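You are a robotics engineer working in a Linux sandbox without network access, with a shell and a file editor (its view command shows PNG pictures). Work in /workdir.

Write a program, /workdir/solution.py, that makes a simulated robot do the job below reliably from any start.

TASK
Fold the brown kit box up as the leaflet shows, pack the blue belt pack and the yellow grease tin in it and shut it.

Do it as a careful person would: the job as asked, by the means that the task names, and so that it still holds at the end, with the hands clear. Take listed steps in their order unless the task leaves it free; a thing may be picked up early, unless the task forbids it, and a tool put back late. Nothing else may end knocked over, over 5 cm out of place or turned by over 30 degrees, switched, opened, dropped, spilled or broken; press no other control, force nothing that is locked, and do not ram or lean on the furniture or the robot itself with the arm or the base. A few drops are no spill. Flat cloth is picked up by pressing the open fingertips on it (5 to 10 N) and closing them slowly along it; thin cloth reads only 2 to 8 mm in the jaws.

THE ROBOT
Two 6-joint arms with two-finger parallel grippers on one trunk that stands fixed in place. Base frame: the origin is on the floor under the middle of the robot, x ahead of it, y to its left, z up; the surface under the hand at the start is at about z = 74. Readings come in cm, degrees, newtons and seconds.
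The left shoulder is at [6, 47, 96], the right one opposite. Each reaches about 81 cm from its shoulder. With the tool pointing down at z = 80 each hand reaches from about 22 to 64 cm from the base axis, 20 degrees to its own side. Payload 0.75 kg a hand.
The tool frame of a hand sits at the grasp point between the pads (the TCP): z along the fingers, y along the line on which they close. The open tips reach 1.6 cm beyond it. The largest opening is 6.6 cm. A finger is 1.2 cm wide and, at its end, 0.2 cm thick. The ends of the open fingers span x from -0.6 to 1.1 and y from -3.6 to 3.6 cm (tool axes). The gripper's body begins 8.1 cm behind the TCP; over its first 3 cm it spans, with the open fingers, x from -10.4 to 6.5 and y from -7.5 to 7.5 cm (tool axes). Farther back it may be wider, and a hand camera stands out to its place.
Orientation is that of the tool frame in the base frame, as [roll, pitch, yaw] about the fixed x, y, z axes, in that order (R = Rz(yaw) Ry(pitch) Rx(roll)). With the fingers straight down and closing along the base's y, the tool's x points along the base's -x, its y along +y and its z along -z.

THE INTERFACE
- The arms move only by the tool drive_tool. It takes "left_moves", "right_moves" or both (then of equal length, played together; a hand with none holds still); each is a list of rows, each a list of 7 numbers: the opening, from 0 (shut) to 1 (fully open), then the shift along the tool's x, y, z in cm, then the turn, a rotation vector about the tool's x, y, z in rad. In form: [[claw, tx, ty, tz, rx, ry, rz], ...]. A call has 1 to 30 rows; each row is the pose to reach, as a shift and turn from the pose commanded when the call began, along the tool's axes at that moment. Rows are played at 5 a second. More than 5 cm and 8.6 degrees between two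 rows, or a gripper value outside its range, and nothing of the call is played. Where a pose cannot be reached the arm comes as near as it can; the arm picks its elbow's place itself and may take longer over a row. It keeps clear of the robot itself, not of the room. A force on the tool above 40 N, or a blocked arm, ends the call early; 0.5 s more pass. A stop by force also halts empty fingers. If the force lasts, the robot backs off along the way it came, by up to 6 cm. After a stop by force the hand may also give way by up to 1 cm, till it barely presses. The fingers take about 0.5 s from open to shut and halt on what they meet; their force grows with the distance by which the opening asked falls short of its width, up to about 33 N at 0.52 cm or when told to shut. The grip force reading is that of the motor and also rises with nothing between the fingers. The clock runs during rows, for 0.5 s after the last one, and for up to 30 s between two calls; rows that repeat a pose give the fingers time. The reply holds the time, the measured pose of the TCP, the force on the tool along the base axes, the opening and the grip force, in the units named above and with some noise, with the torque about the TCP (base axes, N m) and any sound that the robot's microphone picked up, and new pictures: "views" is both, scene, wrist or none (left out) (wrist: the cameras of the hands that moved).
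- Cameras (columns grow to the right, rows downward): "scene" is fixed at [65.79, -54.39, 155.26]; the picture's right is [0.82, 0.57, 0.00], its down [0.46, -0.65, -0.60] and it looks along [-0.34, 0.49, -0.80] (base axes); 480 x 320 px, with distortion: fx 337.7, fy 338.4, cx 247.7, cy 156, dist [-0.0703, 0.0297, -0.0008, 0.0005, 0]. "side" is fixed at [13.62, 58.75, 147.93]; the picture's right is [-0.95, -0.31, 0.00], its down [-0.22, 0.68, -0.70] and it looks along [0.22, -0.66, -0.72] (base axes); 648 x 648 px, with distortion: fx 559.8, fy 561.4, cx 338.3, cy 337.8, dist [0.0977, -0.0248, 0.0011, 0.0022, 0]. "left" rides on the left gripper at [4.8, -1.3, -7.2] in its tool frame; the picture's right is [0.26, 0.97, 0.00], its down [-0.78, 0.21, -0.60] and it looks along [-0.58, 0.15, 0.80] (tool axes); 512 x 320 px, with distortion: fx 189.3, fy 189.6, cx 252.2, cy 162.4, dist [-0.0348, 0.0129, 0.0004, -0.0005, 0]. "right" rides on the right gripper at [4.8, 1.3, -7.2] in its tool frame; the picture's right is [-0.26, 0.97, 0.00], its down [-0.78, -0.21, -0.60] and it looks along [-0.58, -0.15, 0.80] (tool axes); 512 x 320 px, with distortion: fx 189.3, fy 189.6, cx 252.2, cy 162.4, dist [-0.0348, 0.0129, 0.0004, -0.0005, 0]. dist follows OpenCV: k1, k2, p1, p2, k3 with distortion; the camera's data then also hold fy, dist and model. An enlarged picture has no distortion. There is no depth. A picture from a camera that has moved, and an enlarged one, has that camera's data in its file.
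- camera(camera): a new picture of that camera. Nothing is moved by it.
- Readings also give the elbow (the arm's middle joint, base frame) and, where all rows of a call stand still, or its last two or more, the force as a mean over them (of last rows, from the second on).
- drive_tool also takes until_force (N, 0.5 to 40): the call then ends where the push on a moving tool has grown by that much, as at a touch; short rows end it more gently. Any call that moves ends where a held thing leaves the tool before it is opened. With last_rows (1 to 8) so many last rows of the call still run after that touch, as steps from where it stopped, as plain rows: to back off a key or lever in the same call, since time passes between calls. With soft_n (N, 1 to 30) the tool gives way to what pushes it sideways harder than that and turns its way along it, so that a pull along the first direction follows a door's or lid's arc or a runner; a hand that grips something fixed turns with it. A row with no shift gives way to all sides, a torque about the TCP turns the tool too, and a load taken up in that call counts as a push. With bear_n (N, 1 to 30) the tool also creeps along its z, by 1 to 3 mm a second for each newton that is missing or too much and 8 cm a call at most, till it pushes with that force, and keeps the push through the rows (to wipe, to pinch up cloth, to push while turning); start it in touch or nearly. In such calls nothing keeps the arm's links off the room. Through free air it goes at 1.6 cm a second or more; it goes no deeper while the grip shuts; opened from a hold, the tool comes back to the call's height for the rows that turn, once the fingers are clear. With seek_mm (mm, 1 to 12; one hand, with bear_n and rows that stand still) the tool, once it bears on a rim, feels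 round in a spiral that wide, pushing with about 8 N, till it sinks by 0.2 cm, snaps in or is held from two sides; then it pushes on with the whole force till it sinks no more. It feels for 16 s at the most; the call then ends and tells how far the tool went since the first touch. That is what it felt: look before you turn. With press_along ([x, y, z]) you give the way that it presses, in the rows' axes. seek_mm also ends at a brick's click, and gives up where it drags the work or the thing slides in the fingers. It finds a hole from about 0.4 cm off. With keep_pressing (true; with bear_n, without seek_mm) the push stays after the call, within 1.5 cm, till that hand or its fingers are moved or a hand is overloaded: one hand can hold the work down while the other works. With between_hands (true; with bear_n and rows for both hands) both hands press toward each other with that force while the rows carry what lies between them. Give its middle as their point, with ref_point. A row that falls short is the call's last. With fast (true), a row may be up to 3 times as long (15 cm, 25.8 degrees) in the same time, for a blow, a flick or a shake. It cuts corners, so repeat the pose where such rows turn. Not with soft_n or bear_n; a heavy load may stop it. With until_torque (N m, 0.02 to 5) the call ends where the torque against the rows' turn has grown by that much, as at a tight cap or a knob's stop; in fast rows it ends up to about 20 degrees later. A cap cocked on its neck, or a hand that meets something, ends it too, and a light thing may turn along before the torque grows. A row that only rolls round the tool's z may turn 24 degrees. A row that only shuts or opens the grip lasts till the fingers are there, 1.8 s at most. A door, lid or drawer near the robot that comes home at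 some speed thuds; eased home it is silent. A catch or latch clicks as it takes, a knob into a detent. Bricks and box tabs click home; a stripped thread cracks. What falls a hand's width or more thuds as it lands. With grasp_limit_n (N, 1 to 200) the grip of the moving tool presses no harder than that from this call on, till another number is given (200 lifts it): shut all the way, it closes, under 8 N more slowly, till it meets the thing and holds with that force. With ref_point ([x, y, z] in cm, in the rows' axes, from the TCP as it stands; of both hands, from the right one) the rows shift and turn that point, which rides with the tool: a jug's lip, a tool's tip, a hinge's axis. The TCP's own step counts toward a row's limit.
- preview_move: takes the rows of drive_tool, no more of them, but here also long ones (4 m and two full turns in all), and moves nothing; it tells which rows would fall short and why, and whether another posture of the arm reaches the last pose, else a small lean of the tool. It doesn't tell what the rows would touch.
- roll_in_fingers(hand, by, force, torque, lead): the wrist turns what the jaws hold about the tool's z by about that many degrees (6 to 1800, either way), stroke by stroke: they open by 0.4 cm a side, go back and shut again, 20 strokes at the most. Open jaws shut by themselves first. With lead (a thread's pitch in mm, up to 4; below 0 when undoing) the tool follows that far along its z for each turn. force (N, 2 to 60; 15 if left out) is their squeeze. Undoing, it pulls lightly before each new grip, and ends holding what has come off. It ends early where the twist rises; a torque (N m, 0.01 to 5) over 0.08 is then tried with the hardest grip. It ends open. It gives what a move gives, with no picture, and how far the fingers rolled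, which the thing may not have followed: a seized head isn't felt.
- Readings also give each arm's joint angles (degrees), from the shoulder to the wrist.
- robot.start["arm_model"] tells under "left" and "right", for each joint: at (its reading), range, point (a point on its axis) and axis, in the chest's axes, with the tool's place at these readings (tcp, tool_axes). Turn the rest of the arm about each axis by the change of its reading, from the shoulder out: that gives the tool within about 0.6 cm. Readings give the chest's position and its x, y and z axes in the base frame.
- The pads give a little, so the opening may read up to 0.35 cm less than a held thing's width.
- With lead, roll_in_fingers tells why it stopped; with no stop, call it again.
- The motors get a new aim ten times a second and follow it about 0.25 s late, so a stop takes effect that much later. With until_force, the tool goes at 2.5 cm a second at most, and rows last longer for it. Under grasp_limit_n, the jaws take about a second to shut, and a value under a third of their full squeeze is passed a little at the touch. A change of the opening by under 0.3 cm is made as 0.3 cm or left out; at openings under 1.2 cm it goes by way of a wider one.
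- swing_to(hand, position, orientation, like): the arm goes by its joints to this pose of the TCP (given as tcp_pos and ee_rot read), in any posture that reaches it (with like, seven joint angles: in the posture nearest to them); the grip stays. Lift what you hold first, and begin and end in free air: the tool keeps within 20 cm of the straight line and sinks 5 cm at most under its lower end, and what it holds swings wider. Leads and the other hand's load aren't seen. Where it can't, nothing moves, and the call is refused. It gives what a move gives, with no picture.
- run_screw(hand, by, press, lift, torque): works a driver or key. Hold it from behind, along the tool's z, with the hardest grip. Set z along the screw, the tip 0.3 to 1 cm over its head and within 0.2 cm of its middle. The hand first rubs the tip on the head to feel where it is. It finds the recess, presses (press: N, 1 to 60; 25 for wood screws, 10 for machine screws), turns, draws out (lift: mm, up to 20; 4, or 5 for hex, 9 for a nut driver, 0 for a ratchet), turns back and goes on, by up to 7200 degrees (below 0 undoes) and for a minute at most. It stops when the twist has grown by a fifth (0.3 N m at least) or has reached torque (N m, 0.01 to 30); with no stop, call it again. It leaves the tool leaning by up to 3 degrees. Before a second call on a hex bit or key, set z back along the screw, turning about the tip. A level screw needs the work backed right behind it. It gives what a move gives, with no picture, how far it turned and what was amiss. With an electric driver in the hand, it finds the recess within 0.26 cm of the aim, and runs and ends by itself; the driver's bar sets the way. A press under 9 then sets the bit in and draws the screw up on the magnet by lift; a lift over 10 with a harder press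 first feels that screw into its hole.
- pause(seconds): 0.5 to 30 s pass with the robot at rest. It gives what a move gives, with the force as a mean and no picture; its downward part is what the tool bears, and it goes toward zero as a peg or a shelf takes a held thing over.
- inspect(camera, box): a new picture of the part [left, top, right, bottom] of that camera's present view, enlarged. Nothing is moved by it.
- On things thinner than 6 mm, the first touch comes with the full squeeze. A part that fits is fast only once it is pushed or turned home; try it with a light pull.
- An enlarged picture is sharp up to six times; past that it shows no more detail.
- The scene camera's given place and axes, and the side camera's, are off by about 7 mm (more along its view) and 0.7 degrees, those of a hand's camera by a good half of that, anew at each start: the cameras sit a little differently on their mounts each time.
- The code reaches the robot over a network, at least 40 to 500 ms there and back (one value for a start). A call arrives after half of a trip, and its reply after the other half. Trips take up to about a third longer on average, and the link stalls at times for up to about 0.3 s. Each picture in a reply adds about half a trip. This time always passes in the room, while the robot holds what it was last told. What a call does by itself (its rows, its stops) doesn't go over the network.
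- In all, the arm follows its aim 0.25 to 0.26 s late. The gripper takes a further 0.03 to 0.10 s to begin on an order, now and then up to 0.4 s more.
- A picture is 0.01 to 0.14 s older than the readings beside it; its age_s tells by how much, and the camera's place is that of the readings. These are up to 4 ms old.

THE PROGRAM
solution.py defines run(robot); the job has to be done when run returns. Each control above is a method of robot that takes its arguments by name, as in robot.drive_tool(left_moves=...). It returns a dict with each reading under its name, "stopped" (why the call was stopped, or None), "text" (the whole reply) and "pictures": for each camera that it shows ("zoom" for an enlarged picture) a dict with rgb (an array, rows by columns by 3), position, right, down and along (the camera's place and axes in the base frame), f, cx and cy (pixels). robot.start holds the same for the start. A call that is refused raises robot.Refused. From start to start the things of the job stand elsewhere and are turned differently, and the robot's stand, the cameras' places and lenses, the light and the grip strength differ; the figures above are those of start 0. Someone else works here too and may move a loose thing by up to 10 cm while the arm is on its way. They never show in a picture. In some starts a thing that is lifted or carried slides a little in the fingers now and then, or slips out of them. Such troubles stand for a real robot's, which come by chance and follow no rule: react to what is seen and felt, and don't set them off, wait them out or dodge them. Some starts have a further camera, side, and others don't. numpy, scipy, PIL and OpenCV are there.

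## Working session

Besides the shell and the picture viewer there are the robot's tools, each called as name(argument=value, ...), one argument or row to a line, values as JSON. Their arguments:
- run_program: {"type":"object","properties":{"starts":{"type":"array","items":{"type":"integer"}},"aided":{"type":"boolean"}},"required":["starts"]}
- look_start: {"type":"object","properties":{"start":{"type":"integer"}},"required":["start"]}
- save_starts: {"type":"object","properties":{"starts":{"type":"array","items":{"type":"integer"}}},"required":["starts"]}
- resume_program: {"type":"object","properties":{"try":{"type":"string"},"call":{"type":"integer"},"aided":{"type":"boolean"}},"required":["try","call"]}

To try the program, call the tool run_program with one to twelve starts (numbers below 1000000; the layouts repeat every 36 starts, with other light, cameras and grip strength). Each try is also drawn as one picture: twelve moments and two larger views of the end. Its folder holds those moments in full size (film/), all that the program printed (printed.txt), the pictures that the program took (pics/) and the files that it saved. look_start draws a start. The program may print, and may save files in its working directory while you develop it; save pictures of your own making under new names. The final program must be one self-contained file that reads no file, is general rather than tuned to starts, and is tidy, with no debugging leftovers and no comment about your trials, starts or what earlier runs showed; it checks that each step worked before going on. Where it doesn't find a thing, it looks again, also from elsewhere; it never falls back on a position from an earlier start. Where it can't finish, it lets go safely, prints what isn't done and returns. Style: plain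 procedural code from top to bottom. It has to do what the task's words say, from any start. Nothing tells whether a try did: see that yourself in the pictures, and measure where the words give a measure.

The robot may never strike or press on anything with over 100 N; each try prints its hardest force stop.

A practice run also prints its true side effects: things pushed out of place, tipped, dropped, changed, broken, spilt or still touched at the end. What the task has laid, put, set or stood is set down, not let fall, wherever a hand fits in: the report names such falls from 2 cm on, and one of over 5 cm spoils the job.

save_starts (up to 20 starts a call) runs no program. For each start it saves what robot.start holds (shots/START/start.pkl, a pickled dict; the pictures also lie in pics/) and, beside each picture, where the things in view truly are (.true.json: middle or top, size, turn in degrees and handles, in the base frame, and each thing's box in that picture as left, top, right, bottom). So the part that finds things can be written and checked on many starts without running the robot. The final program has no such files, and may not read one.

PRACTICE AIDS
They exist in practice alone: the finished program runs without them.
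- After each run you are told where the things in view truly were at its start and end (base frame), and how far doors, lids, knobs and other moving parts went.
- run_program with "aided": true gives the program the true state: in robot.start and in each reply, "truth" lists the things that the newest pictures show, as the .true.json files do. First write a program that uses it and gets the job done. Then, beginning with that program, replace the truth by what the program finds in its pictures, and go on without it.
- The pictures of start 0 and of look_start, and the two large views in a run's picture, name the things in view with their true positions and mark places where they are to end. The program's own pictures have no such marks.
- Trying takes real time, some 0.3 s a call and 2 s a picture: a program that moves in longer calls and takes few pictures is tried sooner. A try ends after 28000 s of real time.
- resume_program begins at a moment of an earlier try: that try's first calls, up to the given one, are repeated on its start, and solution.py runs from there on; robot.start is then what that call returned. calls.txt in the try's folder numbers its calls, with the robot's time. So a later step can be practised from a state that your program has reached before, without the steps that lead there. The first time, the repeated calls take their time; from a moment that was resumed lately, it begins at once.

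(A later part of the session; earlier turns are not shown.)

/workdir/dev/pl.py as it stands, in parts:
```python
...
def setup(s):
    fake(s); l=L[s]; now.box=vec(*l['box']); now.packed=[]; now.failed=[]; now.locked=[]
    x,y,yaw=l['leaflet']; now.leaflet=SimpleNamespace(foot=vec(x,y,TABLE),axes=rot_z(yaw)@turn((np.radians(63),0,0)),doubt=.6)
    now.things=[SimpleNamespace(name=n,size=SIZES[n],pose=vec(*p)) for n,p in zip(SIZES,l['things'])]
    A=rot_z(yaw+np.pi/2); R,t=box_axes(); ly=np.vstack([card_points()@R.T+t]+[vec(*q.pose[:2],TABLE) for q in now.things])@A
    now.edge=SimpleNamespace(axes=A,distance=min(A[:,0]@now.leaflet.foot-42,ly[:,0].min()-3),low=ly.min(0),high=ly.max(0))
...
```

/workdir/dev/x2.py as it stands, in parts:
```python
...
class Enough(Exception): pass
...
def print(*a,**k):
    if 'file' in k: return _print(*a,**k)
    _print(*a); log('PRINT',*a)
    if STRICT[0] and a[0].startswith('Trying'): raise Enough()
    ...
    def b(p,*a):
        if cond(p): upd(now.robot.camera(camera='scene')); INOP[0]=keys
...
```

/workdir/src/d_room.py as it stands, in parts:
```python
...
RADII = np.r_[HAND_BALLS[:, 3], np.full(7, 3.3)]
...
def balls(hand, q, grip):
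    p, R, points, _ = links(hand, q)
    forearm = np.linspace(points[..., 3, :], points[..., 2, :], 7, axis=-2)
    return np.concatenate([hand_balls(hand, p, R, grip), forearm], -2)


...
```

View /workdir/start0/pics/000_side.png

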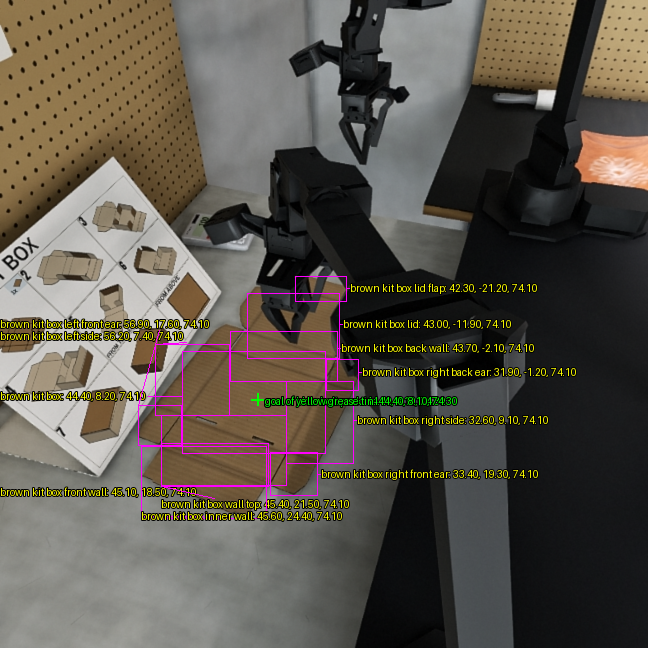

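```bash
cd /workdir; python3 -c "
import cv2,numpy as np
ims=[cv2.imread(f) for f in ['runs/064_start32/snap_1096_scene.png','runs/064_start32/snap_1096_side.png','runs/064_start3/snap_0170_scene.png','runs/064_start3/snap_0170_side.png']]
print([i.shape for i in ims])
ims=[cv2.resize(i,(500,500)) for i in ims]
cv2.imwrite('v/a.png',np.vstack([np.hstack(ims[:2]),np.hstack(ims[2:])]))
"; awk '$1>1020 && $1<1100' runs/064_start32/texts.txt | cut -c1-260
```

```text
[(320, 480, 3), (648, 648, 3), (320, 480, 3), (648, 648, 3)]
1020.2 drive_tool {'left': 22, 'right': 0}  ([75.8, 42.8, 0.0, 52.0, -10.6, 60.8, 81.3], [-0.9, 4.3, 0.3]) ([39.5, 26.2, 0.0, 116.3, 59.3, 38.4, 5.8], [-2.3, -2.4, 17.1])
1025.9 drive_tool {'left': 23, 'right': 0}  ([53.5, 19.9, 0.0, 93.6, -6.5, 80.1, -50.4], [0.4, -0.6, 2.5]) ([39.5, 26.2, 0.0, 116.3, 59.3, 38.4, 5.8], [-2.2, -3.1, 18.0])
1030.2 drive_tool {'left': 16, 'right': 0}  ([25.7, 38.0, 0.0, 90.8, 26.7, 54.7, -12.2], [0.9, 0.4, 1.7]) ([39.5, 26.2, 0.0, 116.3, 59.3, 38.4, 5.8], [-1.1, -3.2, 16.6])
1032.6 drive_tool {'left': 9, 'right': 0}  ([28.0, 40.3, 0.0, 90.3, 27.7, 52.5, -11.1], [-4.1, 7.5, 3.7]) ([39.5, 26.2, 0.0, 116.3, 59.3, 38.3, 5.8], [-1.6, -2.4, 18.3])
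1033.5 drive_tool {'left': 1, 'right': 0}  ([28.0, 40.3, 0.0, 90.3, 27.7, 52.5, -11.1], [-0.1, 8.0, 4.4]) ([39.5, 26.2, 0.0, 116.3, 59.3, 38.3, 5.8], [-2.0, -3.9, 17.3])
1035.1 drive_tool {'left': 4, 'right': 0}  ([28.0, 38.1, 0.0, 90.1, 27.2, 54.5, -10.4], [4.4, 4.5, -5.0]) ([39.5, 26.2, 0.0, 116.3, 59.2, 38.4, 5.8], [-2.6, -3.9, 17.8])
1037.0 drive_tool {'left': 6, 'right': 0}  ([29.1, 34.2, 0.0, 89.3, 26.0, 58.5, -7.4], [2.0, 4.0, -2.1]) ([39.5, 26.2, 0.0, 116.3, 59.2, 38.4, 5.8], [-2.5, -2.4, 18.4])
1039.2 drive_tool {'left': 8, 'right': 0}  ([31.6, 30.4, 0.0, 86.7, 24.3, 63.7, -1.8], [1.7, 1.7, -5.0]) ([39.5, 26.2, 0.0, 116.3, 59.2, 38.4, 5.8], [-2.1, -3.7, 19.4])
1041.7 drive_tool {'left': 9, 'right': 0}  ([35.8, 28.1, 0.0, 80.5, 22.7, 70.1, 5.9], [0.6, 0.7, -4.3]) ([39.5, 26.2, 0.0, 116.3, 59.2, 38.4, 5.8], [-1.5, -2.4, 17.2])
1044.5 drive_tool {'left': 11, 'right': 0}  ([43.3, 29.6, 0.0, 70.5, 21.3, 75.6, 16.1], [-5.1, 5.9, -2.0]) ([39.5, 26.2, 0.0, 116.3, 59.2, 38.3, 5.8], [-1.7, -1.3, 16.0])
1051.2 drive_tool {'left': 30, 'right': 0}  ([27.6, 31.7, 0.0, 88.9, 24.7, 61.7, -6.6], [-1.3, -0.5, -3.8]) ([39.5, 26.2, 0.0, 116.2, 59.2, 38.3, 5.8], [-1.1, -2.5, 17.1])
1053.5 drive_tool {'left': 8, 'right': 0}  ([26.7, 26.8, 0.0, 85.8, 23.2, 69.3, -3.8], [1.3, -1.8, -3.8]) ([39.5, 26.2, 0.0, 116.2, 59.2, 38.3, 5.8], [-1.4, -2.2, 16.9])
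1056.1 drive_tool {'left': 6, 'right': 0}  ([29.3, 13.5, 0.0, 101.4, 16.9, 68.8, -11.0], [5.9, -2.3, -0.6]) ([39.5, 26.2, 0.0, 116.2, 59.2, 38.3, 5.9], [-0.4, -1.9, 17.9])
1059.3 drive_tool {'left': 8, 'right': 0}  ([7.8, 49.7, 0.0, 83.9, 51.0, 73.3, -41.7], [-5.2, 0.7, 2.4]) ([39.5, 26.2, 0.0, 116.2, 59.2, 38.3, 5.9], [-0.4, -2.8, 17.5])
1066.0 drive_tool {'left': 30, 'right': 0}  ([30.7, 31.8, 0.0, 87.3, 55.7, 67.3, -17.6], [1.3, 2.2, -3.6]) ([39.5, 26.2, 0.0, 116.2, 59.2, 38.3, 5.9], [-1.5, -2.2, 17.3])
1070.6 drive_tool {'left': 20, 'right': 0}  ([46.9, 42.2, 0.0, 76.1, 58.3, 56.3, -7.5], [-4.6, 5.2, 1.5]) ([39.6, 26.2, 0.0, 116.2, 59.2, 38.3, 5.9], [-1.3, -1.7, 17.0])
1075.5 drive_tool {'left': 0, 'right': 21}  ([47.0, 42.2, 0.0, 75.9, 58.3, 56.3, -7.5], [-4.3, 3.8, 1.6]) ([40.9, 24.1, 0.0, 111.2, 52.9, 41.2, 15.7], [-4.4, -5.3, 0.9])
1077.1 drive_tool {'left': 5, 'right': 5}  ([47.8, 44.2, 0.0, 75.4, 59.1, 54.8, -8.5], [-3.7, 3.7, 0.7]) ([40.9, 24.9, 0.0, 112.4, 55.2, 40.1, 12.1], [0.3, 1.7, 2.8])
1078.4 drive_tool {'left': 3, 'right': 3}  ([48.1, 45.2, 0.0, 74.9, 59.4, 54.4, -8.4], [-4.1, 6.0, 2.3]) ([40.8, 25.6, 0.0, 112.6, 55.7, 39.8, 11.2], [0.1, 0.0, 1.5])
1079.7 drive_tool {'left': 3, 'right': 3}  ([48.2, 46.2, 0.0, 74.3, 59.7, 54.1, -8.7], [-4.4, 6.0, 2.1]) ([40.5, 26.4, 0.0, 113.1, 56.8, 39.2, 9.6], [0.9, 1.4, 2.7])
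1080.9 drive_tool {'left': 3, 'right': 3}  ([48.4, 47.1, 0.0, 74.0, 60.2, 53.6, -9.3], [-4.7, 5.3, 1.8]) ([40.5, 26.6, 0.0, 113.5, 57.4, 38.9, 8.8], [0.4, 1.1, 2.6])
1082.6 drive_tool {'left': 0, 'right': 5}  ([48.4, 47.2, 0.0, 74.0, 60.2, 53.5, -9.3], [-4.3, 5.7, 1.3]) ([38.7, 22.6, 0.0, 118.9, 57.9, 39.0, 6.2], [3.2, 4.0, -3.4])
1084.4 drive_tool {'left': 6, 'right': 0}  ([48.5, 49.9, 0.0, 73.4, 61.7, 52.4, -11.7], [-4.2, 5.6, 2.3]) ([38.6, 22.6, 0.0, 118.9, 57.9, 39.1, 6.2], [3.8, 3.3, -3.9])
1085.5 drive_tool {'left': 2, 'right': 0}  ([49.0, 50.0, 0.0, 73.4, 61.7, 52.2, -11.7], [-3.2, 3.8, 0.9]) ([38.6, 22.6, 0.0, 118.9, 57.9, 39.1, 6.2], [4.4, 3.9, -3.8])
1086.6 drive_tool {'left': 2, 'right': 0}  ([49.1, 50.0, 0.0, 73.0, 61.8, 52.3, -11.7], [-3.6, 4.8, 1.7]) ([38.6, 22.6, 0.0, 119.0, 57.9, 39.1, 6.2], [2.5, 3.0, -3.1])
1089.5 drive_tool {'left': 11, 'right': 0}  ([49.0, 46.3, 0.0, 73.6, 59.5, 53.7, -7.8], [1.0, -1.6, -3.8]) ([38.6, 22.5, 0.0, 119.0, 57.9, 39.1, 6.2], [2.3, 3.6, -2.8])
1092.2 drive_tool {'left': 0, 'right': 10}  ([49.0, 46.3, 0.0, 73.5, 59.5, 53.7, -7.8], [2.3, -1.1, -3.6]) ([26.2, -16.6, 0.0, 119.0, -1.5, 75.1, 23.6], [4.6, 2.6, 1.4])
1096.4 drive_tool {'left': 9, 'right': 0}  ([43.8, 20.2, 0.0, 93.9, 32.7, 66.7, -3.7], [5.2, -5.1, -1.3]) ([26.2, -16.7, 0.0, 119.2, -1.8, 75.2, 23.6], [3.1, 2.2, 1.0])
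```

View /workdir/v/a.png

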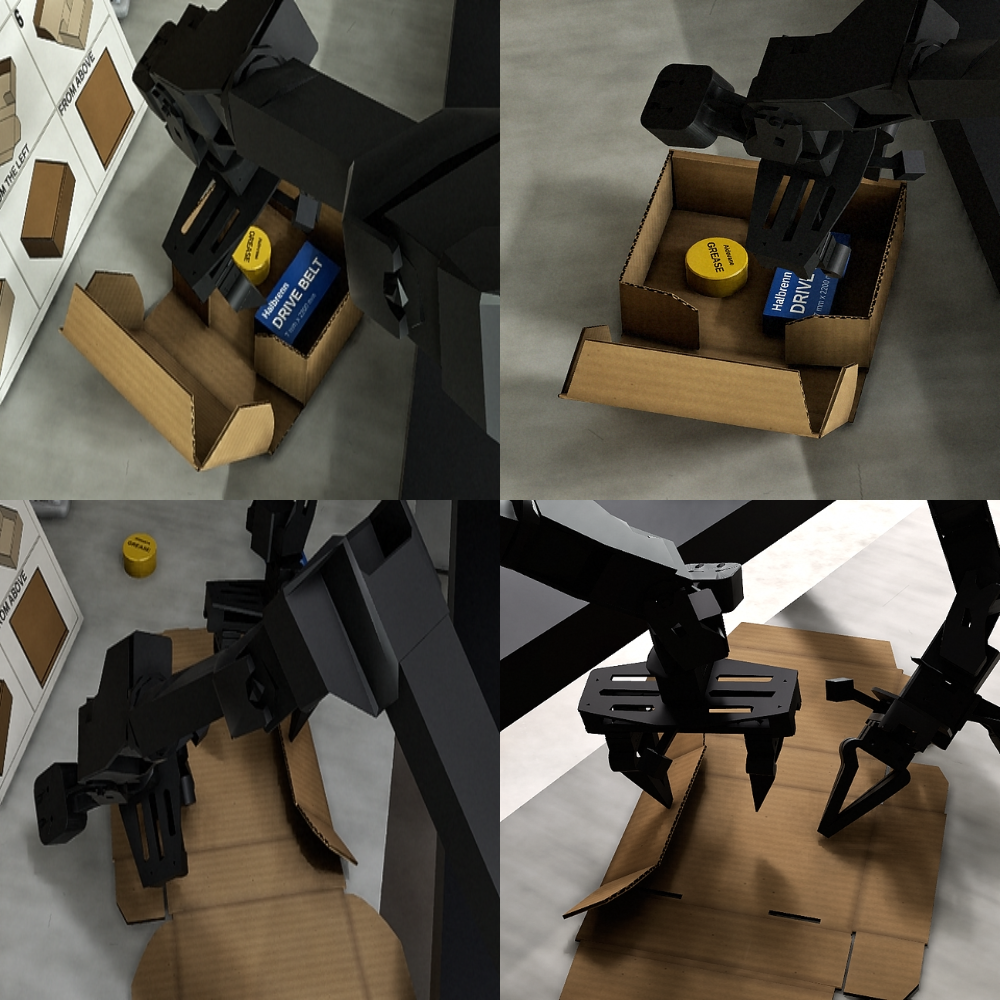

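```bash
cd /workdir; tail -12 runs/064_start3/texts.txt | cut -c1-420; tail -5 runs/064_start3/log.txt; cat dev/pl.py
```

```text
148.5 drive_tool {'left': 0, 'right': 7}  ([31.3, 50.6, 0.0, 81.9, 63.4, 48.5, 13.0], [-6.1, 5.9, 20.2]) ([59.3, 34.8, 0.0, 96.5, 13.9, 36.5, -63.0], [1.4, 1.1, 1.5])
150.1 drive_tool {'left': 0, 'right': 4}  ([31.3, 50.6, 0.0, 81.8, 63.4, 48.5, 13.0], [-4.9, 5.4, 19.0]) ([59.3, 36.7, 0.0, 96.7, 14.1, 34.4, -63.3], [0.3, 0.0, 6.9])
151.5 drive_tool {'left': 3, 'right': 3}  ([31.3, 50.6, 0.0, 81.9, 63.6, 48.4, 13.0], [0.2, 5.5, 20.3]) ([58.6, 37.5, 0.0, 95.1, 14.2, 35.3, -63.8], [-9.6, -9.5, 5.1])
153.6 drive_tool {'left': 5, 'right': 5}  ([31.3, 50.6, 0.0, 81.9, 63.5, 48.4, 13.2], [7.7, 4.3, 17.6]) ([58.5, 36.7, 0.0, 94.7, 14.1, 36.7, -63.5], [-10.2, -4.9, -5.9])
155.0 drive_tool {'left': 3, 'right': 3}  ([31.3, 50.6, 0.0, 81.9, 63.5, 48.4, 13.2], [7.8, 3.9, 17.3]) ([58.5, 35.9, 0.0, 94.4, 13.5, 37.7, -63.1], [-10.1, -7.4, -6.2])
156.4 drive_tool {'left': 3, 'right': 3}  ([31.3, 50.6, 0.0, 81.9, 63.5, 48.4, 13.2], [4.3, 5.6, 17.9]) ([58.1, 35.0, 0.0, 93.4, 13.4, 39.4, -63.0], [-11.1, -5.5, -3.0])
157.9 drive_tool {'left': 3, 'right': 3}  ([31.2, 50.7, 0.0, 81.8, 63.6, 48.5, 13.0], [3.6, 6.1, 21.2]) ([57.5, 34.6, 0.0, 91.6, 13.4, 41.4, -64.0], [-9.4, -5.4, 0.1])
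159.3 drive_tool {'left': 3, 'right': 3}  ([31.2, 50.7, 0.0, 81.8, 63.5, 48.5, 13.2], [0.3, 4.6, 19.4]) ([56.8, 34.8, 0.0, 89.5, 13.2, 43.2, -64.0], [-10.6, -8.2, 6.8])
161.3 drive_tool {'left': 6, 'right': 6}  ([31.2, 50.7, 0.0, 81.8, 63.6, 48.5, 13.1], [-0.5, 2.2, 18.9]) ([59.4, 29.9, 0.0, 96.8, 12.8, 40.5, -61.4], [3.5, 6.3, -3.0])
168.1 drive_tool {'left': 0, 'right': 30} stops so far: 1, the hardest at 40 N | stopped in row 30 (left hand): the force on the tool passed its limit at 40 N (the readings are from after the stop); the commanded pose is now the measured one ([31.1, 50.4, 0.0, 81.6, 63.8, 48.4, 13.1], [2.5, -1.4, 0.6]) ([53.3, 45.6, 0.0, 72.7, 12.3, 48.3, -67.1], [3.7, 5.6, 1.4])
169.2 swing_to {'left': 0, 'right': 0} stops so far: 1, the hardest at 40 N ([31.1, 50.4, 0.0, 81.6, 63.8, 48.5, 13.1], [-1.5, 1.8, -0.3]) ([53.3, 45.6, 0.0, 72.7, 12.3, 48.3, -67.1], [2.8, 4.7, 3.1])
170.2 swing_to {'left': 0, 'right': 0} stops so far: 1, the hardest at 40 N ([31.1, 50.4, 0.0, 81.6, 63.8, 48.5, 13.1], [-1.0, 1.1, 0.0]) ([53.3, 45.6, 0.0, 72.7, 12.4, 48.4, -67.2], [0.6, 0.5, 2.9])
  127 leaflet [63.54  8.74 74.  ] edge [1.   0.01 0.  ] 15.8 [array([ 40.24, -28.04, 117.95]), array([ 59.45, -22.69,  10.88])]
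  127 PLAN s- r 1.7 (-15.3,0) (0.1,0.2) 1 hold (6,2) (-0.4,-0.6)
  161   prise 57
  170 PRINT Trying again, since a hand was stopped in row 30 (left hand): the force on the tool passed its limit at 40 N (the readings are from after the stop); the commanded pose is now the measured one
  170 END LS=145 LF=-21 LB=-22 [([39.9, -28.1, 75.0], -62.0, 0), ([59.2, -22.9, 75.0], 170.0, 0)]
exec(open('dev/vis.py').read())
L=pickle.load(open('v/layouts.pkl','rb'))
f=lambda p:'(%.0f,%.0f,%.0f)'%(p[0],p[1],np.degrees(p[2]))
sh=lambda n:n if isinstance(n,str) else n[0][0]+''.join('+-'[k<0] for k in n[1:])
def setup(s):
    fake(s); l=L[s]; now.box=vec(*l['box']); now.packed=[]; now.failed=[]; now.locked=[]
    x,y,yaw=l['leaflet']; now.leaflet=SimpleNamespace(foot=vec(x,y,TABLE),axes=rot_z(yaw)@turn((np.radians(63),0,0)),doubt=.6)
    now.things=[SimpleNamespace(name=n,size=SIZES[n],pose=vec(*p)) for n,p in zip(SIZES,l['things'])]
    A=rot_z(yaw+np.pi/2); R,t=box_axes(); ly=np.vstack([card_points()@R.T+t]+[vec(*q.pose[:2],TABLE) for q in now.things])@A
    now.edge=SimpleNamespace(axes=A,distance=min(A[:,0]@now.leaflet.foot-42,ly[:,0].min()-3),low=ly.min(0),high=ly.max(0))
def state_for(stage):
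    st=dict.fromkeys(PANELS,0.0)
    if stage>=1: st.update({n:88 for n in SIDES}); st.update({n:-38 for n in EARS})
    if stage>=2: st.update({n:84 for n in EARS})
    if stage>=3: st.update(rolled(38,42))
    if stage>=4: st.update(rolled(90,180))
    if stage>=5: st.update({n:90 for n in WINGS}); st['flap']=75
    return st
```

```bash
cd /workdir; cat dev/vis.py | head -40; cat > /tmp/t.py <<'E'
exec(open('dev/pl.py').read())
setup(3)
ql=np.radians([31.1,50.4,81.6,63.8,48.4,13.1]); qr=np.radians([53.3,45.6,72.7,12.3,48.3,-67.1])
a=balls('left',ql,0); b=balls('right',qr,1)
g=cdist(a,b)-RADII[:,None]-RADII[None]
for k in np.argsort(g.ravel())[:6]:
    i,j=divmod(k,len(RADII)); print(i,j,g[i,j].round(1),a[i].round(1),b[j].round(1))
E
python3 /tmp/t.py; grep -n "stopped" runs/*/texts.txt | cut -c1-330 | head -20
```

```text
import pickle,glob,sys,time
for f in sorted(glob.glob('src/[a-y]_*.py')): exec(open(f).read())
np.set_printoptions(precision=2,suppress=True,linewidth=200)
def fake(s):
    now.reading=pickle.load(open(f'shots/{s}/start.pkl','rb'))
    now.arm={h:SimpleNamespace(offset=np.zeros(6),hold=None,grip=1,q=read_joints(h),push=np.zeros(3)) for h in HANDS}
    now.angles={n:0.0 for n in PANELS}; now.things=[]; now.leaflet=None; now.box=vec(40,0,0)
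    for h in HANDS: note_camera(h,now.reading['pictures'][h])
def draw(shot,fit=None,pose=None,angles=None):
    im=np.clip(shot.rgb-8,0,255).astype(np.uint8); im[shot.clear==0]=im[shot.clear==0]//2+np.uint8([0,0,70])
    im=cv2.resize(im,None,fx=2,fy=2)
    R,t=(fit.axes,fit.origin) if fit else box_axes(pose)
    eye=viewpoint(shot)[0]
    _,_,P,_=outline((eye-t)@R,fit.angles if fit else angles or now.angles)
    for u in pixels_of(shot,P@R.T+t):
        if np.abs(u).max()<2000: cv2.circle(im,(int(2*u[0]+1),int(2*u[1]+1)),1,(255,0,0),-1)
    return im
def sheet(ims,cols=3,w=512,name='v/a.png'):
    ims=[cv2.resize(i,(w,w*i.shape[0]//i.shape[1]),interpolation=cv2.INTER_AREA) for i in ims]
    ims+=[0*ims[0]]*(-len(ims)%cols)
    cv2.imwrite(name,np.vstack([np.hstack(ims[i:i+cols]) for i in range(0,len(ims),cols)])[...,::-1])
def load(run):
    import os
    S,TR=pickle.load(open(glob.glob(f'runs/{run}/data.pkl')[0],'rb')); s=int(run.split('start')[1])
    fake(s%36)
    return S,TR
def redo(x,cal=False):
    hand,cam,qs,grips,box,angles,cals=x
    for h in HANDS:
        now.arm[h].q=qs[h]; now.arm[h].grip=grips[h]
        if cal: now.arm[h].offset,now.arm[h].camera.error=cals[h]
    if cal: now.box=box.copy(); now.angles=dict(angles)
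    return develop(hand,cam)
3 3 6.1 [45.8  6.8 76.7] [40.8  1.7 79.4]
0 3 6.3 [45.5  7.1 76.3] [40.8  1.7 79.4]
4 3 6.3 [46.2  8.1 78.4] [40.8  1.7 79.4]
4 4 6.3 [46.2  8.1 78.4] [41.1  1.3 81.6]
3 4 6.5 [45.8  6.8 76.7] [41.1  1.3 81.6]
6 5 6.6 [43.3 11.  85.2] [41.5  0.5 84.7]
runs/053_start3/texts.txt:16:528.0 drive_tool {'left': 0, 'right': 5} stops so far: 1, the hardest at 44 N | stopped in row 2 (right hand): the force on the tool passed its limit at 44 N (the readings are from after the stop); the commanded pose is now the measured one ([38.9, 41.8, 0.0, 101.6, 80.3, 35.8, 114.7], [-1.2, 1.9, 2.
runs/054_start3/texts.txt:13:523.7 drive_tool {'left': 0, 'right': 5} stops so far: 1, the hardest at 42 N | stopped in row 3 (right hand): the force on the tool passed its limit at 42 N (the readings are from after the stop); the commanded pose is now the measured one ([39.0, 41.9, 0.0, 101.4, 80.6, 35.7, 114.7], [-1.4, 2.0, 3.
runs/055_start32/texts.txt:214:610.8 drive_tool {'left': 0, 'right': 1} stopped in row 1 (right hand): the held thing left the tool; the commanded pose is now the measured one ([41.0, 41.8, 0.0, 93.7, 47.5, 41.2, 9.0], [0.0, -0.1, 2.5]) ([53.3, 45.5, 0.0, 79.0, -1.8, 53.1, 49.4], [-0.7, 1.0, 0.4])
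runs/058_start25/texts.txt:189:537.6 drive_tool {'left': 0, 'right': 26} stopped in row 4 (right hand): the held thing left the tool; the commanded pose is now the measured one ([78.1, 33.5, 0.0, 95.4, -36.9, 37.0, 130.9], [-1.4, 2.3, -0.2]) ([52.7, 41.8, 0.0, 72.4, 11.9, 72.1, 65.0], [-0.6, 0.3, 0.9])
runs/058_start3/texts.txt:518:1827.8 drive_tool {'left': 0, 'right': 15} stops so far: 1, the hardest at 47 N | stopped in row 15 (right hand): the force on the tool passed its limit at 47 N (the readings are from after the stop); the commanded pose is now the measured one ([57.1, 51.0, 0.0, 69.1, 2.1, 44.0, 97.0], [-1.0, 2.0, 0
runs/058_start32/texts.txt:355:1053.7 drive_tool {'left': 0, 'right': 28} stops so far: 1, the hardest at 42 N | stopped in row 19 (right hand): the force on the tool passed its limit at 42 N (the readings are from after the stop); the commanded pose is now the measured one ([39.2, 38.7, 0.0, 100.0, 45.4, 48.0, 91.2], [-0.5, 0.5
runs/058_start9/texts.txt:224:745.5 drive_tool {'left': 0, 'right': 16} stops so far: 1, the hardest at 42 N | stopped in row 16 (right hand): the force on the tool passed its limit at 42 N (the readings are from after the stop); the commanded pose is now the measured one ([32.4, 40.5, 0.0, 89.0, -4.0, 47.3, 6.6], [-3.3, 1.3, 2.
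runs/058_start9/texts.txt:253:836.3 drive_tool {'left': 0, 'right': 4} stops so far: 1, the hardest at 42 N | stopped in row 4 (right hand): the held thing left the tool; the commanded pose is now the measured one ([50.4, 41.2, 0.0, 89.2, 15.4, 41.6, 149.4], [2.3, -2.7, 2.6]) ([49.3, 46.5, 0.0, 79.1, 26.4, 62.9, 58.2], [-1.2, -2
runs/060_start3/texts.txt:31:639.8 drive_tool {'left': 0, 'right': 2} stopped in row 2 (right hand): the held thing left the tool; the commanded pose is now the measured one ([38.8, 44.7, 0.0, 87.1, 45.8, 32.0, -4.3], [0.1, 0.8, 3.4]) ([43.0, 54.3, 0.0, 59.9, 16.3, 72.4, 47.6], [1.6, 2.4, 0.0])
runs/064_start3/texts.txt:47:168.1 drive_tool {'left': 0, 'right': 30} stops so far: 1, the hardest at 40 N | stopped in row 30 (left hand): the force on the tool passed its limit at 40 N (the readings are from after the stop); the commanded pose is now the measured one ([31.1, 50.4, 0.0, 81.6, 63.8, 48.4, 13.1], [2.5, -1.4, 0.6
```

View /workdir/runs/064_start3/snap_0170_side.png

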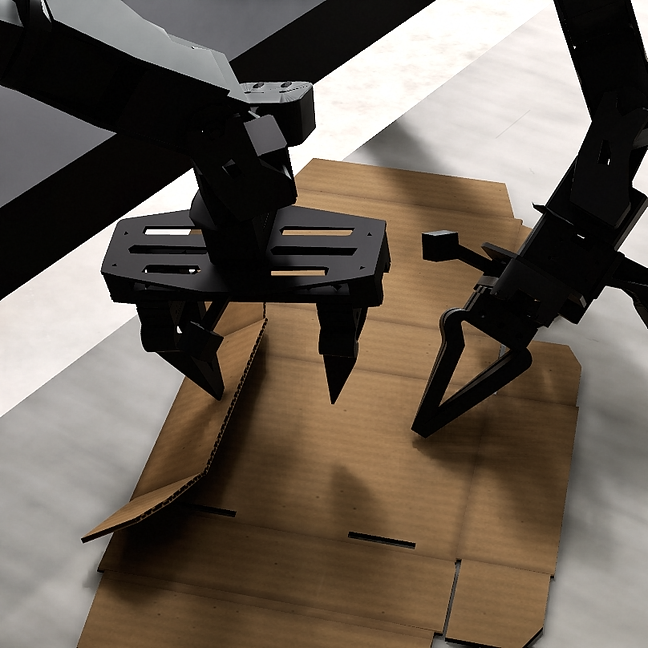

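```bash
cd /workdir; grep -h "DONE e" runs/06[34]_*/log.txt runs/058*/log.txt | cut -c1-100; grep -h "PLAN e" runs/064_start32/log.txt; grep -n "prise\|front\|top" runs/064_start25/log.txt | tail -8; tail -3 runs/064_start25/log.txt; tail -8 runs/064_start9/log.txt
```

```text
  273 DONE e-+ LS=88/85 LB=78/83 (43,4,-1) e(0.5,0.7,0.8)
  317 DONE e-- LS=86/85 LF=81/83 (43,4,-2) e(0.5,0.6,-0.1)
  365 DONE e++ RS=83/86 RB=78/83 (44,4,-3) e(0.4,0.7,0.3)
  467 DONE e+- RS=87/89 RF=86/83 (33,4,-24) e(0.4,0.6,-0.1)
  290 DONE e-- LS=88/86 LF=78/83 (39,5,24) e(0.2,-0.2,-1.0)
  340 DONE e++ RS=87/88 RB=83/83 (39,4,24) e(0.4,-0.3,-1.1)
  452 DONE e+- LS=92/93 LF=72/83 RF=76/83 (33,-0,-21) e(0.2,-0.2,-1.2)
  507 DONE e-+ LS=89/91 LB=82/83 (33,-0,-20) e(0.4,-0.2,-1.0)
  337 DONE e++ RS=85/87 LF=-43/-45 RB=83/83 (39,4,25) e(-0.5,0.1,1.3)
  394 DONE e-- LS=86/84 LF=86/83 (39,4,25) e(-0.6,0.4,0.8)
  509 DONE e-+ LB=75/83 (36,4,-9) e(-0.3,0.1,0.6)
  561 DONE e+- RF=86/83 RB=82/91 (36,4,-9) e(-0.8,0.3,0.8)
  284 DONE e-+ | true LS=85 RS=83 LF=-39 RF=-12 LB=83 RB=-12 | mine LS=91 RS=85 LF=-38 RF=-11 LB=83 
  314 DONE e++ | true LS=85 RS=74 LF=-39 RF=-12 LB=83 RB=80 | mine LS=91 RS=77 LF=-38 RF=-11 LB=83 R
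  359 DONE e-- | true LS=84 RS=74 LF=84 RF=-12 LB=83 RB=80 | mine LS=85 RS=76 LF=83 RF=-10 LB=83 RB=
  442 DONE e+- | true LS=84 RS=81 LF=84 RF=74 LB=82 RB=79 | mine LS=84 RS=83 LF=83 RF=83 LB=83 RB=85
  271 DONE e-- | true LS=86 RS=85 LF=86 RF=-13 LB=-41 RB=-12 | mine LS=87 RS=83 LF=83 RF=-10 LB=-41 
  322 DONE e++ | true LS=86 RS=80 LF=86 RF=-12 LB=-41 RB=74 | mine LS=87 RS=80 LF=83 RF=-12 LB=-41 R
  376 DONE e-+ | true LS=89 RS=80 LF=86 RF=-12 LB=85 RB=74 | mine LS=89 RS=82 LF=83 RF=-13 LB=83 RB=
  466 DONE e+- | true LS=88 RS=78 LF=86 RF=85 LB=85 RB=74 | mine LS=85 RS=79 LF=83 RF=83 LB=83 RB=83
  321 DONE e-+ | true LS=88 RS=83 LF=-40 RF=-12 LB=86 RB=-12 | mine LS=87 RS=85 LF=-39 RF=-12 LB=83 
  368 DONE e-- | true LS=86 RS=83 LF=85 RF=-12 LB=86 RB=-12 | mine LS=97 RS=86 LF=83 RF=-11 LB=83 RB
  403 DONE e+- | true LS=86 RS=79 LF=85 RF=82 LB=86 RB=-12 | mine LS=101 RS=82 LF=83 RF=83 LB=83 RB=
  517 DONE e++ | true LS=86 RS=82 LF=84 RF=82 LB=85 RB=84 | mine LS=83 RS=84 LF=83 RF=81 LB=83 RB=83
  328 DONE e-- | true LS=85 RS=91 LF=87 RF=-41 LB=-40 RB=-41 | mine LS=93 RS=95 LF=83 RF=-41 LB=-41 
  381 DONE e++ | true LS=85 RS=86 LF=87 RF=-41 LB=-40 RB=85 | mine LS=85 RS=88 LF=82 RF=-41 LB=-40 R
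  416 DONE e-+ | true LS=85 RS=86 LF=87 RF=-41 LB=87 RB=85 | mine LS=83 RS=88 LF=82 RF=-41 LB=83 RB=
  533 DONE e+- | true LS=85 RS=86 LF=87 RF=87 LB=86 RB=85 | mine LS=84 RS=88 LF=83 RF=83 LB=83 RB=84
  259 PLAN e-- r 1.2 (-11.7,-10.7) (0,0) 0 hold (3,5.5) (-0.4,-0.3)
  290 PLAN e++ l 1.3 (11.5,10.9) (-0,-0) 0 hold (-3,-2) (0.5,-0.1)
  412 PLAN e+- r 1.1 (11.4,-11) (-0,0) 0 hold (-6,5.5) (0,0)
  452 PLAN e-+ l 2.1 (-11.7,10.8) (0,-0) 0 hold (3,-2) (-0.3,0.4)
3:  138   prise 38
8:  223   prise 58
21:  467 PLAN top r 0.1 (0,-19.7) (-0.2,0.1) -1 hold (0,5.5) (0,-0.3)
22:  482   prise 76
23:  499 DONE top FW=39/37 WT=4/24 IW=43/24 (33,4,-23) e(0.3,0.5,0.6)
27:  561 PLAN front r 1.8 (0,-15.4) (-0.2,0.4) 1 hold (0,5.5) (0.1,-0.5)
28:  626   read_box failed 40 left front share 0.94 224 [36.   55.   55.   -0.62]
29:  636 FAILED front LF=86/83 FW=52/45 WT=33/55 IW=72/55 (42,0,-16) e(0.5,1.1,0.1)
  626   read_box failed 40 left front share 0.94 224 [36.   55.   55.   -0.62]
  636 FAILED front LF=86/83 FW=52/45 WT=33/55 IW=72/55 (42,0,-16) e(0.5,1.1,0.1)
  636 END LS=88 RS=88 LF=86 RF=86 LB=77 RB=77 FW=52 WT=33 IW=72 [([40.2, -23.3, 75.0], -13.0, 0), ([42.7, -32.7, 75.0], 32.0, 0)]
  748 PLAN w+ l 1.3 (14.1,23) (-0.1,0) 1 hold (-6,22.5) (0.3,0.6)
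  777   prise 25
  789   prise 57
  811 DONE w+ RW=100/89 (46,-3,47) e(-0.4,0.1,0.7)
  811 PLAN flap l 1.9 (0,32.5) (-0.6,-0.1) 1 hold (-6,22.5) (0.3,0.6)
  829   prise 66
  842 FAILED flap  (46,-3,47) e(-0.4,0.1,0.6)
  842 END LS=90 RS=90 LF=90 RF=90 LB=74 RB=82 FW=90 WT=85 IW=94 LW=2 RW=100 [([51.9, -17.9, 75.0], 48.0, 0), ([59.2, -9.0, 75.0], 153.0, 0)]
```

```bash
cd /workdir; grep -l "lift2" runs/*/solution.py | tail -4; f=$(grep -l "^ *[0-9]* lift 70" runs/*/log.txt | tail -1); echo $f; sed 's/LS=.*RF=[0-9]* //' $f | cut -c1-170 | tail -45
```

```text
runs/042_start25/solution.py
runs/043_start25/solution.py
```

```bash
cd /workdir; for r in 041 042 043; do ls -d runs/${r}*; ls runs/${r}*/ | head -12 | tr '\n' ' '; done; cat runs/042_start25/log.txt 2>/dev/null | cut -c1-190 | tail -32
```

```text
runs/041_start25
calls.txt data.pkl film film.png log.txt pics printed.txt solution.py runs/042_start25
calls.txt data.pkl film film.png log.txt pics printed.txt solution.py runs/043_start25
calls.txt data.pkl film film.png log.txt pics printed.txt solution.py guide LS=89 RS=89 LF=90 RF=90 LB=100 RB=100 FW=90 WT=90 IW=90 BW=91 LID=40 LW=4 RW=77 FL=126 [42.4, -6.8, 76.1]
66 LS=89 RS=89 LF=90 RF=90 LB=100 RB=101 FW=89 WT=90 IW=90 BW=91 LID=40 LW=4 RW=77 FL=128 [42.5, -6.9, 76.2] []
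70 LS=89 RS=89 LF=90 RF=90 LB=100 RB=103 FW=89 WT=89 IW=90 BW=91 LID=40 LW=4 RW=76 FL=129 [42.5, -7.0, 76.4] []
STOPPED stopped in row 3 (left hand): the force on the tool passed its limit at 40 N (the readings are from after the stop); the commanded pose is now the measured one time: 635.9
left_tcp_pos: [44.23, -8.69, 91.7]
left_ee_rot: [-123.8, 2.8, -172.9]
left_force: [-2.7, 4.3, -0.5]
left_ft_torque: [-0.01, -0.06, 0.06]
left_gripper_width: 0.0
left_grip_force: 0.5
left_joint angles: [47.8, 43.7, 0.0, 67.3, 59.4, 32.0, 11.5]
left_elbow: [22.81, 28.51, 113.62]
right_tcp_
74 LS=89 RS=89 LF=90 RF=90 LB=100 RB=90 FW=90 WT=88 IW=91 BW=90 LID=40 LW=4 RW=76 FL=122 [42.6, -7.2, 76.3] []
STOPPED stopped in row 17 (left hand): the force on the tool passed its limit at 40 N (the readings are from after the stop); the commanded pose is now the measured one time: 641.3
left_tcp_pos: [44.57, -8.74, 91.69]
left_ee_rot: [-123.5, 3.2, -172.8]
left_force: [2.0, -1.0, 1.2]
left_ft_torque: [0.04, 0.07, -0.07]
left_gripper_width: 0.0
left_grip_force: 0.1
left_joint angles: [47.6, 44.1, 0.0, 66.8, 59.8, 31.8, 10.7]
left_elbow: [23.03, 28.4, 113.4]
right_tcp_pos
78 LS=89 RS=89 LF=90 RF=90 LB=93 RB=90 FW=90 WT=88 IW=92 BW=91 LID=40 LW=4 RW=76 FL=117 [42.9, -7.3, 76.1] []
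2 LS=89 RS=89 LF=90 RF=90 LB=87 RB=87 FW=90 WT=88 IW=92 BW=59 LID=22 LW=4 RW=76 FL=81 [ 0.07 -2.93  5.6 ] []
4 LS=89 RS=89 LF=90 RF=90 LB=87 RB=87 FW=90 WT=88 IW=92 BW=58 LID=22 LW=4 RW=76 FL=81 [ 0.03 -2.85  5.28] []
8 LS=89 RS=89 LF=90 RF=90 LB=87 RB=87 FW=90 WT=88 IW=92 BW=58 LID=22 LW=4 RW=76 FL=81 [-0.15 -2.78  4.63] []
14 LS=89 RS=89 LF=90 RF=90 LB=87 RB=87 FW=90 WT=88 IW=92 BW=56 LID=22 LW=4 RW=76 FL=81 [-0.4  -2.3   3.28] []
14 LS=89 RS=89 LF=90 RF=90 LB=87 RB=87 FW=90 WT=88 IW=92 BW=59 LID=22 LW=4 RW=76 FL=81 []
  T end [44.3, -21.6, 74.1] 2.0 0 LS=89 RS=89 LF=90? RF=90 LB=86 RB=86 FW=90 WT=88 IW=92 BW=46 LID=20 LW=4 RW=76? FL=81
  T end [44.3, -21.6, 74.1] 2.0 0 LS=89? RS=89 LF=90? RF=90 LB=86 RB=86 FW=90? WT=88 IW=92 BW=46 LID=20 LW=4 RW=76 FL=81
```

```bash
cd /workdir; for r in 040 041 043; do echo == $r; cat runs/${r}*/printed.txt runs/${r}*/log.txt 2>/dev/null | grep -v '^left_\|^right_' | sed 's/LS=.*RF=[0-9?]* //; s/FW=.*IW=[0-9]* //' | cut -c1-130 | tail -36; done
```

```text
== 040
[42.3 -6.1  0.1]
(66, 60, 54) =90 BW=50 LID=7 LW=89 RW=93 FL=101
(48, 42, 36) =90 BW=34 LID=3 LW=89 RW=93 FL=101
(30, 25, 20) =90 BW=21 LID=-2 LW=89 RW=93 FL=101
=90 BW=21 LID=-2 LW=89 RW=93 FL=101
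[ 0.   25.08  0.98] =90 BW=19 LID=-3 LW=89 RW=93 FL=93
0 [ 0.   24.    4.67] [ 0.04 -0.08  0.2 ] LB=84 RB=85 BW=23 LID=-2 LW=89 RW=93 FL=93 [42.3, -6.0, 74.1] 0 []
1 [ 0.   21.95  8.65] [ 0.08 -0.11  0.2 ] LB=85 RB=85 BW=34 LID=1 LW=89 RW=93 FL=93 [42.3, -6.0, 74.1] 0 []
2 [ 0.   18.74 12.34] [ 0.05 -0.03  0.12] LB=86 RB=86 BW=47 LID=4 LW=89 RW=93 FL=93 [42.3, -6.0, 74.1] 0 []
3 [ 0.   15.55 14.69] [ 0.08  0.03 -0.11] LB=87 RB=87 BW=58 LID=6 LW=89 RW=93 FL=93 [42.3, -6.0, 74.1] 0 []
4 [ 0.   12.18 16.15] [ 0.08  0.19 -0.09] LB=88 RB=88 BW=70 LID=7 LW=89 RW=93 FL=93 [42.3, -6.0, 74.1] 0 []
5 [ 0.    8.75 16.85] [ 0.04  0.16 -0.08] LB=89 RB=89 BW=82 LID=8 LW=89 RW=93 FL=93 [42.3, -6.0, 74.1] 0 []
6 [ 0.    5.04 16.76] [0.19 0.06 0.07] LB=90 RB=90 BW=90 LID=14 LW=89 RW=93 FL=93 [42.3, -6.0, 74.1] 0 []
7 [ 0.    3.07 16.23] [0.33 0.19 0.03] LB=90 RB=90 BW=90 LID=23 LW=89 RW=93 FL=93 [42.3, -6.0, 74.1] 0 []
8 [ 0.    0.88 15.12] [ 0.29  0.18 -0.06] LB=90 RB=90 BW=90 LID=36 LW=89 RW=93 FL=93 [42.3, -6.0, 74.1] 0 []
9 [ 0.   -1.06 13.57] [0.45 0.32 0.44] LB=90 RB=90 BW=90 LID=45 LW=89 RW=93 FL=93 [42.3, -6.0, 74.3] 1 []
10 [ 0.   -2.42 11.99] [ 0.24 -0.11  0.45] LB=90 RB=90 BW=90 LID=57 LW=89 RW=93 FL=93 [42.3, -6.0, 74.1] 0 []
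11 [ 0.   -3.23 10.52] [-0.04 -0.16  0.2 ] LB=90 RB=90 BW=90 LID=66 LW=89 RW=93 FL=93 [42.3, -6.0, 74.1] 0 []
12 [ 0.   -3.7   9.36] [ 0.02 -0.13  0.36] LB=90 RB=90 BW=90 LID=71 LW=89 RW=93 FL=93 [42.3, -6.0, 74.1] 0 []
13 [ 0.   -4.05  8.15] [ 0.12 -0.42  1.72] LB=90 RB=90 BW=90 LID=71 LW=89 RW=93 FL=93 [42.3, -6.0, 74.6] 3 []
2 LB=90 RB=90 BW=90 LID=86 LW=89 RW=93 FL=38 [ 0.2  -4.89  6.7 ] []
4 LB=90 RB=90 BW=90 LID=86 LW=89 RW=93 FL=31 [ 0.2  -4.89  6.54] []
8 LB=90 RB=90 BW=89 LID=90 LW=89 RW=93 FL=2 [ 0.22 -4.81  6.1 ] []
12 LB=90 RB=90 BW=88 LID=90 LW=89 RW=93 FL=-2 [ 0.21 -4.78  6.05] []
20 LB=90 RB=90 BW=88 LID=96 LW=89 RW=93 FL=-68 [ 0.03 -4.4   5.14] []
20 LB=89 RB=89 BW=87 LID=82 LW=89 RW=93 FL=-9 []
  T end [42.2, -5.6, 74.1] 5.0 0 LB=87 RB=87 BW=51 LID=54 LW=89 RW=93 FL=-8
  T end [42.2, -5.6, 74.1] 5.0 0 LB=87 RB=87 BW=51 LID=54 LW=89 RW=93 FL=-8
== 041
[42.3 -6.1  0.1]
(66, 60, 54) =90 BW=50 LID=7 LW=89 RW=93 FL=101
(48, 42, 36) =90 BW=34 LID=3 LW=89 RW=93 FL=101
(30, 25, 20) =90 BW=21 LID=-2 LW=89 RW=93 FL=101
=90 BW=21 LID=-2 LW=89 RW=93 FL=101
[ 0.   25.07  1.1 ] =90 BW=21 LID=-2 LW=89 RW=93 FL=101
0 [ 0.   24.05  4.19] [ 0.06 -0.1   0.2 ] LB=84 RB=85 BW=26 LID=-1 LW=89 RW=93 FL=101 [42.3, -6.0, 74.1] 0 []
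1 [ 0.   22.44  7.36] [0.05 0.01 0.21] LB=84 RB=85 BW=34 LID=1 LW=89 RW=93 FL=101 [42.3, -6.0, 74.1] 0 []
2 [ 0.   19.52 10.97] [ 0.05 -0.    0.17] LB=84 RB=86 BW=45 LID=4 LW=89 RW=93 FL=101 [42.3, -6.0, 74.1] 0 []
3 [ 0.   16.05 13.53] [0.07 0.06 0.1 ] LB=84 RB=87 BW=56 LID=6 LW=89 RW=93 FL=101 [42.3, -6.0, 74.1] 0 []
4 [ 0.   12.94 15.14] [ 0.07  0.1  -0.11] LB=84 RB=88 BW=67 LID=7 LW=89 RW=93 FL=101 [42.3, -6.0, 74.1] 0 []
5 [ 0.    9.53 16.02] [ 0.04  0.14 -0.11] LB=84 RB=89 BW=79 LID=7 LW=89 RW=93 FL=101 [42.3, -6.0, 74.1] 0 []
6 [ 0.    5.98 16.14] [ 0.09  0.12 -0.04] LB=84 RB=90 BW=90 LID=10 LW=89 RW=93 FL=101 [42.3, -6.0, 74.1] 0 []
7 [ 0.    3.62 15.49] [ 0.19  0.15 -0.02] LB=84 RB=90 BW=90 LID=23 LW=89 RW=93 FL=101 [42.3, -6.0, 74.1] 0 []
8 [ 0.    1.63 14.43] [ 0.26  0.11 -0.05] LB=84 RB=90 BW=90 LID=35 LW=89 RW=93 FL=101 [42.3, -6.0, 74.1] 0 []
9 [ 0.   -0.11 12.98] [ 0.24  0.15 -0.05] LB=84 RB=90 BW=90 LID=47 LW=89 RW=93 FL=101 [42.3, -6.0, 74.1] 0 []
10 [ 0.   -1.3  11.52] [ 0.24  0.16 -0.05] LB=84 RB=90 BW=90 LID=57 LW=89 RW=93 FL=101 [42.3, -6.0, 74.1] 0 []
11 [ 0.   -2.05 10.22] [ 0.21  0.1  -0.08] LB=84 RB=90 BW=90 LID=66 LW=89 RW=93 FL=101 [42.3, -6.0, 74.1] 0 []
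guide LB=90 RB=90 BW=90 LID=66 LW=89 RW=93 FL=101 [42.3, -6.0, 74.1]
70 LB=90 RB=90 BW=90 LID=70 LW=89 RW=93 FL=101 [42.3, -6.0, 74.1] []
74 LB=90 RB=90 BW=90 LID=74 LW=89 RW=93 FL=101 [42.3, -6.0, 74.1] []
78 LB=90 RB=90 BW=90 LID=78 LW=89 RW=93 FL=101 [42.3, -6.0, 74.1] []
2 LB=90 RB=90 BW=90 LID=90 LW=89 RW=93 FL=100 [ 0.11 -3.02  5.74] []
4 LB=90 RB=90 BW=90 LID=92 LW=89 RW=93 FL=100 [ 0.14 -3.05  5.47] []
8 LB=90 RB=90 BW=90 LID=93 LW=89 RW=93 FL=100 [ 0.1  -3.04  5.3 ] []
12 LB=90 RB=90 BW=90 LID=93 LW=89 RW=93 FL=100 [ 0.1  -3.07  5.28] []
12 LB=89 RB=89 BW=87 LID=81 LW=89 RW=93 FL=100 []
  T end [42.2, -5.5, 74.1] 5.0 0 LB=87 RB=87 BW=52 LID=55 LW=89 RW=93 FL=100
  T end [42.2, -5.5, 74.1] 5.0 0 LB=87 RB=87 BW=52 LID=55 LW=89 RW=93 FL=100
== 043
  T done [42.3, -6.1, 74.2] 6.0 0 LB=84 RB=84 LW=89 RW=93 FL=75
MARK 589.5
lift 0 [-0.06 19.53  0.04] -0.21 =90 LW=89 RW=93 FL=75 [42.3, -6.1, 74.1] 0
lift 5 [-0.02 19.46  1.87] -0.2 =90 BW=3 LID=3 LW=89 RW=93 FL=75 [42.3, -6.1, 74.1] 0
lift 16 [ 0.01 18.73  5.56] -0.21 =90 BW=9 LID=10 LW=89 RW=93 FL=75 [42.3, -6.1, 74.1] 0
lift 30 [ 0.   16.84  9.96] -0.18 =90 BW=21 LID=13 LW=89 RW=93 FL=75 [42.3, -6.1, 74.2] 0
lift 48 [ 0.01 13.15 14.5 ] -0.18 =90 BW=38 LID=13 LW=89 RW=93 FL=75 [42.3, -6.1, 74.1] 0
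lift 70 [ 0.05  6.64 18.49] -0.1 =90 BW=60 LID=14 LW=89 RW=93 FL=75 [42.3, -6.1, 74.1] 0
=90 BW=20 LW=89 RW=93 FL=75
=90 BW=20 LW=89 RW=93 FL=75
[ 0.   25.2   1.03] =90 BW=20 LW=89 RW=93 FL=75
0 [ 0.09 -0.08  0.31] LB=84 RB=85 BW=25 LW=89 RW=93 FL=75 [42.3, -6.1, 74.1] 0 []
1 [0.06 0.04 0.27] LB=84 RB=85 BW=32 LID=2 LW=89 RW=93 FL=75 [42.3, -6.0, 74.1] 0 []
2 [0.04 0.   0.31] LB=86 RB=86 BW=44 LID=5 LW=89 RW=93 FL=75 [42.3, -6.0, 74.1] 0 []
3 [0.01 0.04 0.17] LB=87 RB=87 BW=55 LID=8 LW=89 RW=93 FL=75 [42.3, -6.0, 74.1] 0 []
4 [ 0.04  0.14 -0.12] LB=88 RB=88 BW=66 LID=8 LW=89 RW=93 FL=75 [42.3, -6.0, 74.2] 0 []
5 [ 0.08  0.12 -0.08] LB=89 RB=89 BW=79 LID=8 LW=89 RW=93 FL=75 [42.3, -6.0, 74.1] 0 []
6 [ 0.09  0.03 -0.1 ] LB=90 RB=90 BW=90 LID=11 LW=89 RW=93 FL=75 [42.3, -6.0, 74.1] 0 []
7 [ 0.1   0.13 -0.04] LB=90 RB=90 BW=90 LID=23 LW=89 RW=93 FL=75 [42.3, -6.0, 74.1] 0 []
8 [ 0.1   0.17 -0.04] LB=90 RB=90 BW=90 LID=35 LW=89 RW=93 FL=75 [42.3, -6.0, 74.1] 0 []
9 [ 0.11  0.06 -0.12] LB=90 RB=90 BW=90 LID=48 LW=89 RW=93 FL=75 [42.3, -6.0, 74.1] 0 []
10 [ 0.15  0.07 -0.02] LB=90 RB=90 BW=90 LID=56 LW=89 RW=93 FL=75 [42.3, -6.0, 74.1] 0 []
11 [0.22 0.08 0.25] LB=90 RB=90 BW=90 LID=60 LW=89 RW=93 FL=77 [42.3, -6.0, 74.2] 0 []
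MARK 642.1
guide LB=90 RB=90 BW=90 LID=61 LW=89 RW=93 FL=110 [42.3, -6.2, 74.1]
66 LB=90 RB=90 BW=90 LID=68 LW=89 RW=93 FL=104 [42.2, -5.8, 74.1] []
70 LB=90 RB=90 BW=90 LID=71 LW=89 RW=93 FL=103 [42.2, -5.8, 74.1] []
74 LB=90 RB=90 BW=90 LID=75 LW=89 RW=93 FL=100 [42.2, -5.8, 74.1] []
78 LB=90 RB=90 BW=90 LID=79 LW=89 RW=93 FL=97 [42.2, -5.8, 74.1] []
2 LB=90 RB=90 BW=90 LID=90 LW=89 RW=93 FL=90 [ 0.16 -3.1   5.8 ] []
4 LB=90 RB=90 BW=90 LID=92 LW=89 RW=93 FL=88 [ 0.11 -3.11  5.55] []
8 LB=90 RB=90 BW=90 LID=93 LW=89 RW=93 FL=88 [ 0.06 -3.12  5.38] []
14 LB=90 RB=90 BW=90 LID=92 LW=89 RW=93 FL=88 [ 0.05 -3.15  5.35] []
14 LB=90 RB=90 BW=90 LID=93 LW=89 RW=93 FL=88 []
  T end [42.2, -5.8, 74.1] 6.0 0 LB=90 RB=90 BW=90 LID=93 LW=89 RW=93 FL=88
  T end [42.2, -5.8, 74.1] 6.0 0 LB=90 RB=90 BW=90 LID=93 LW=89 RW=93 FL=88
```

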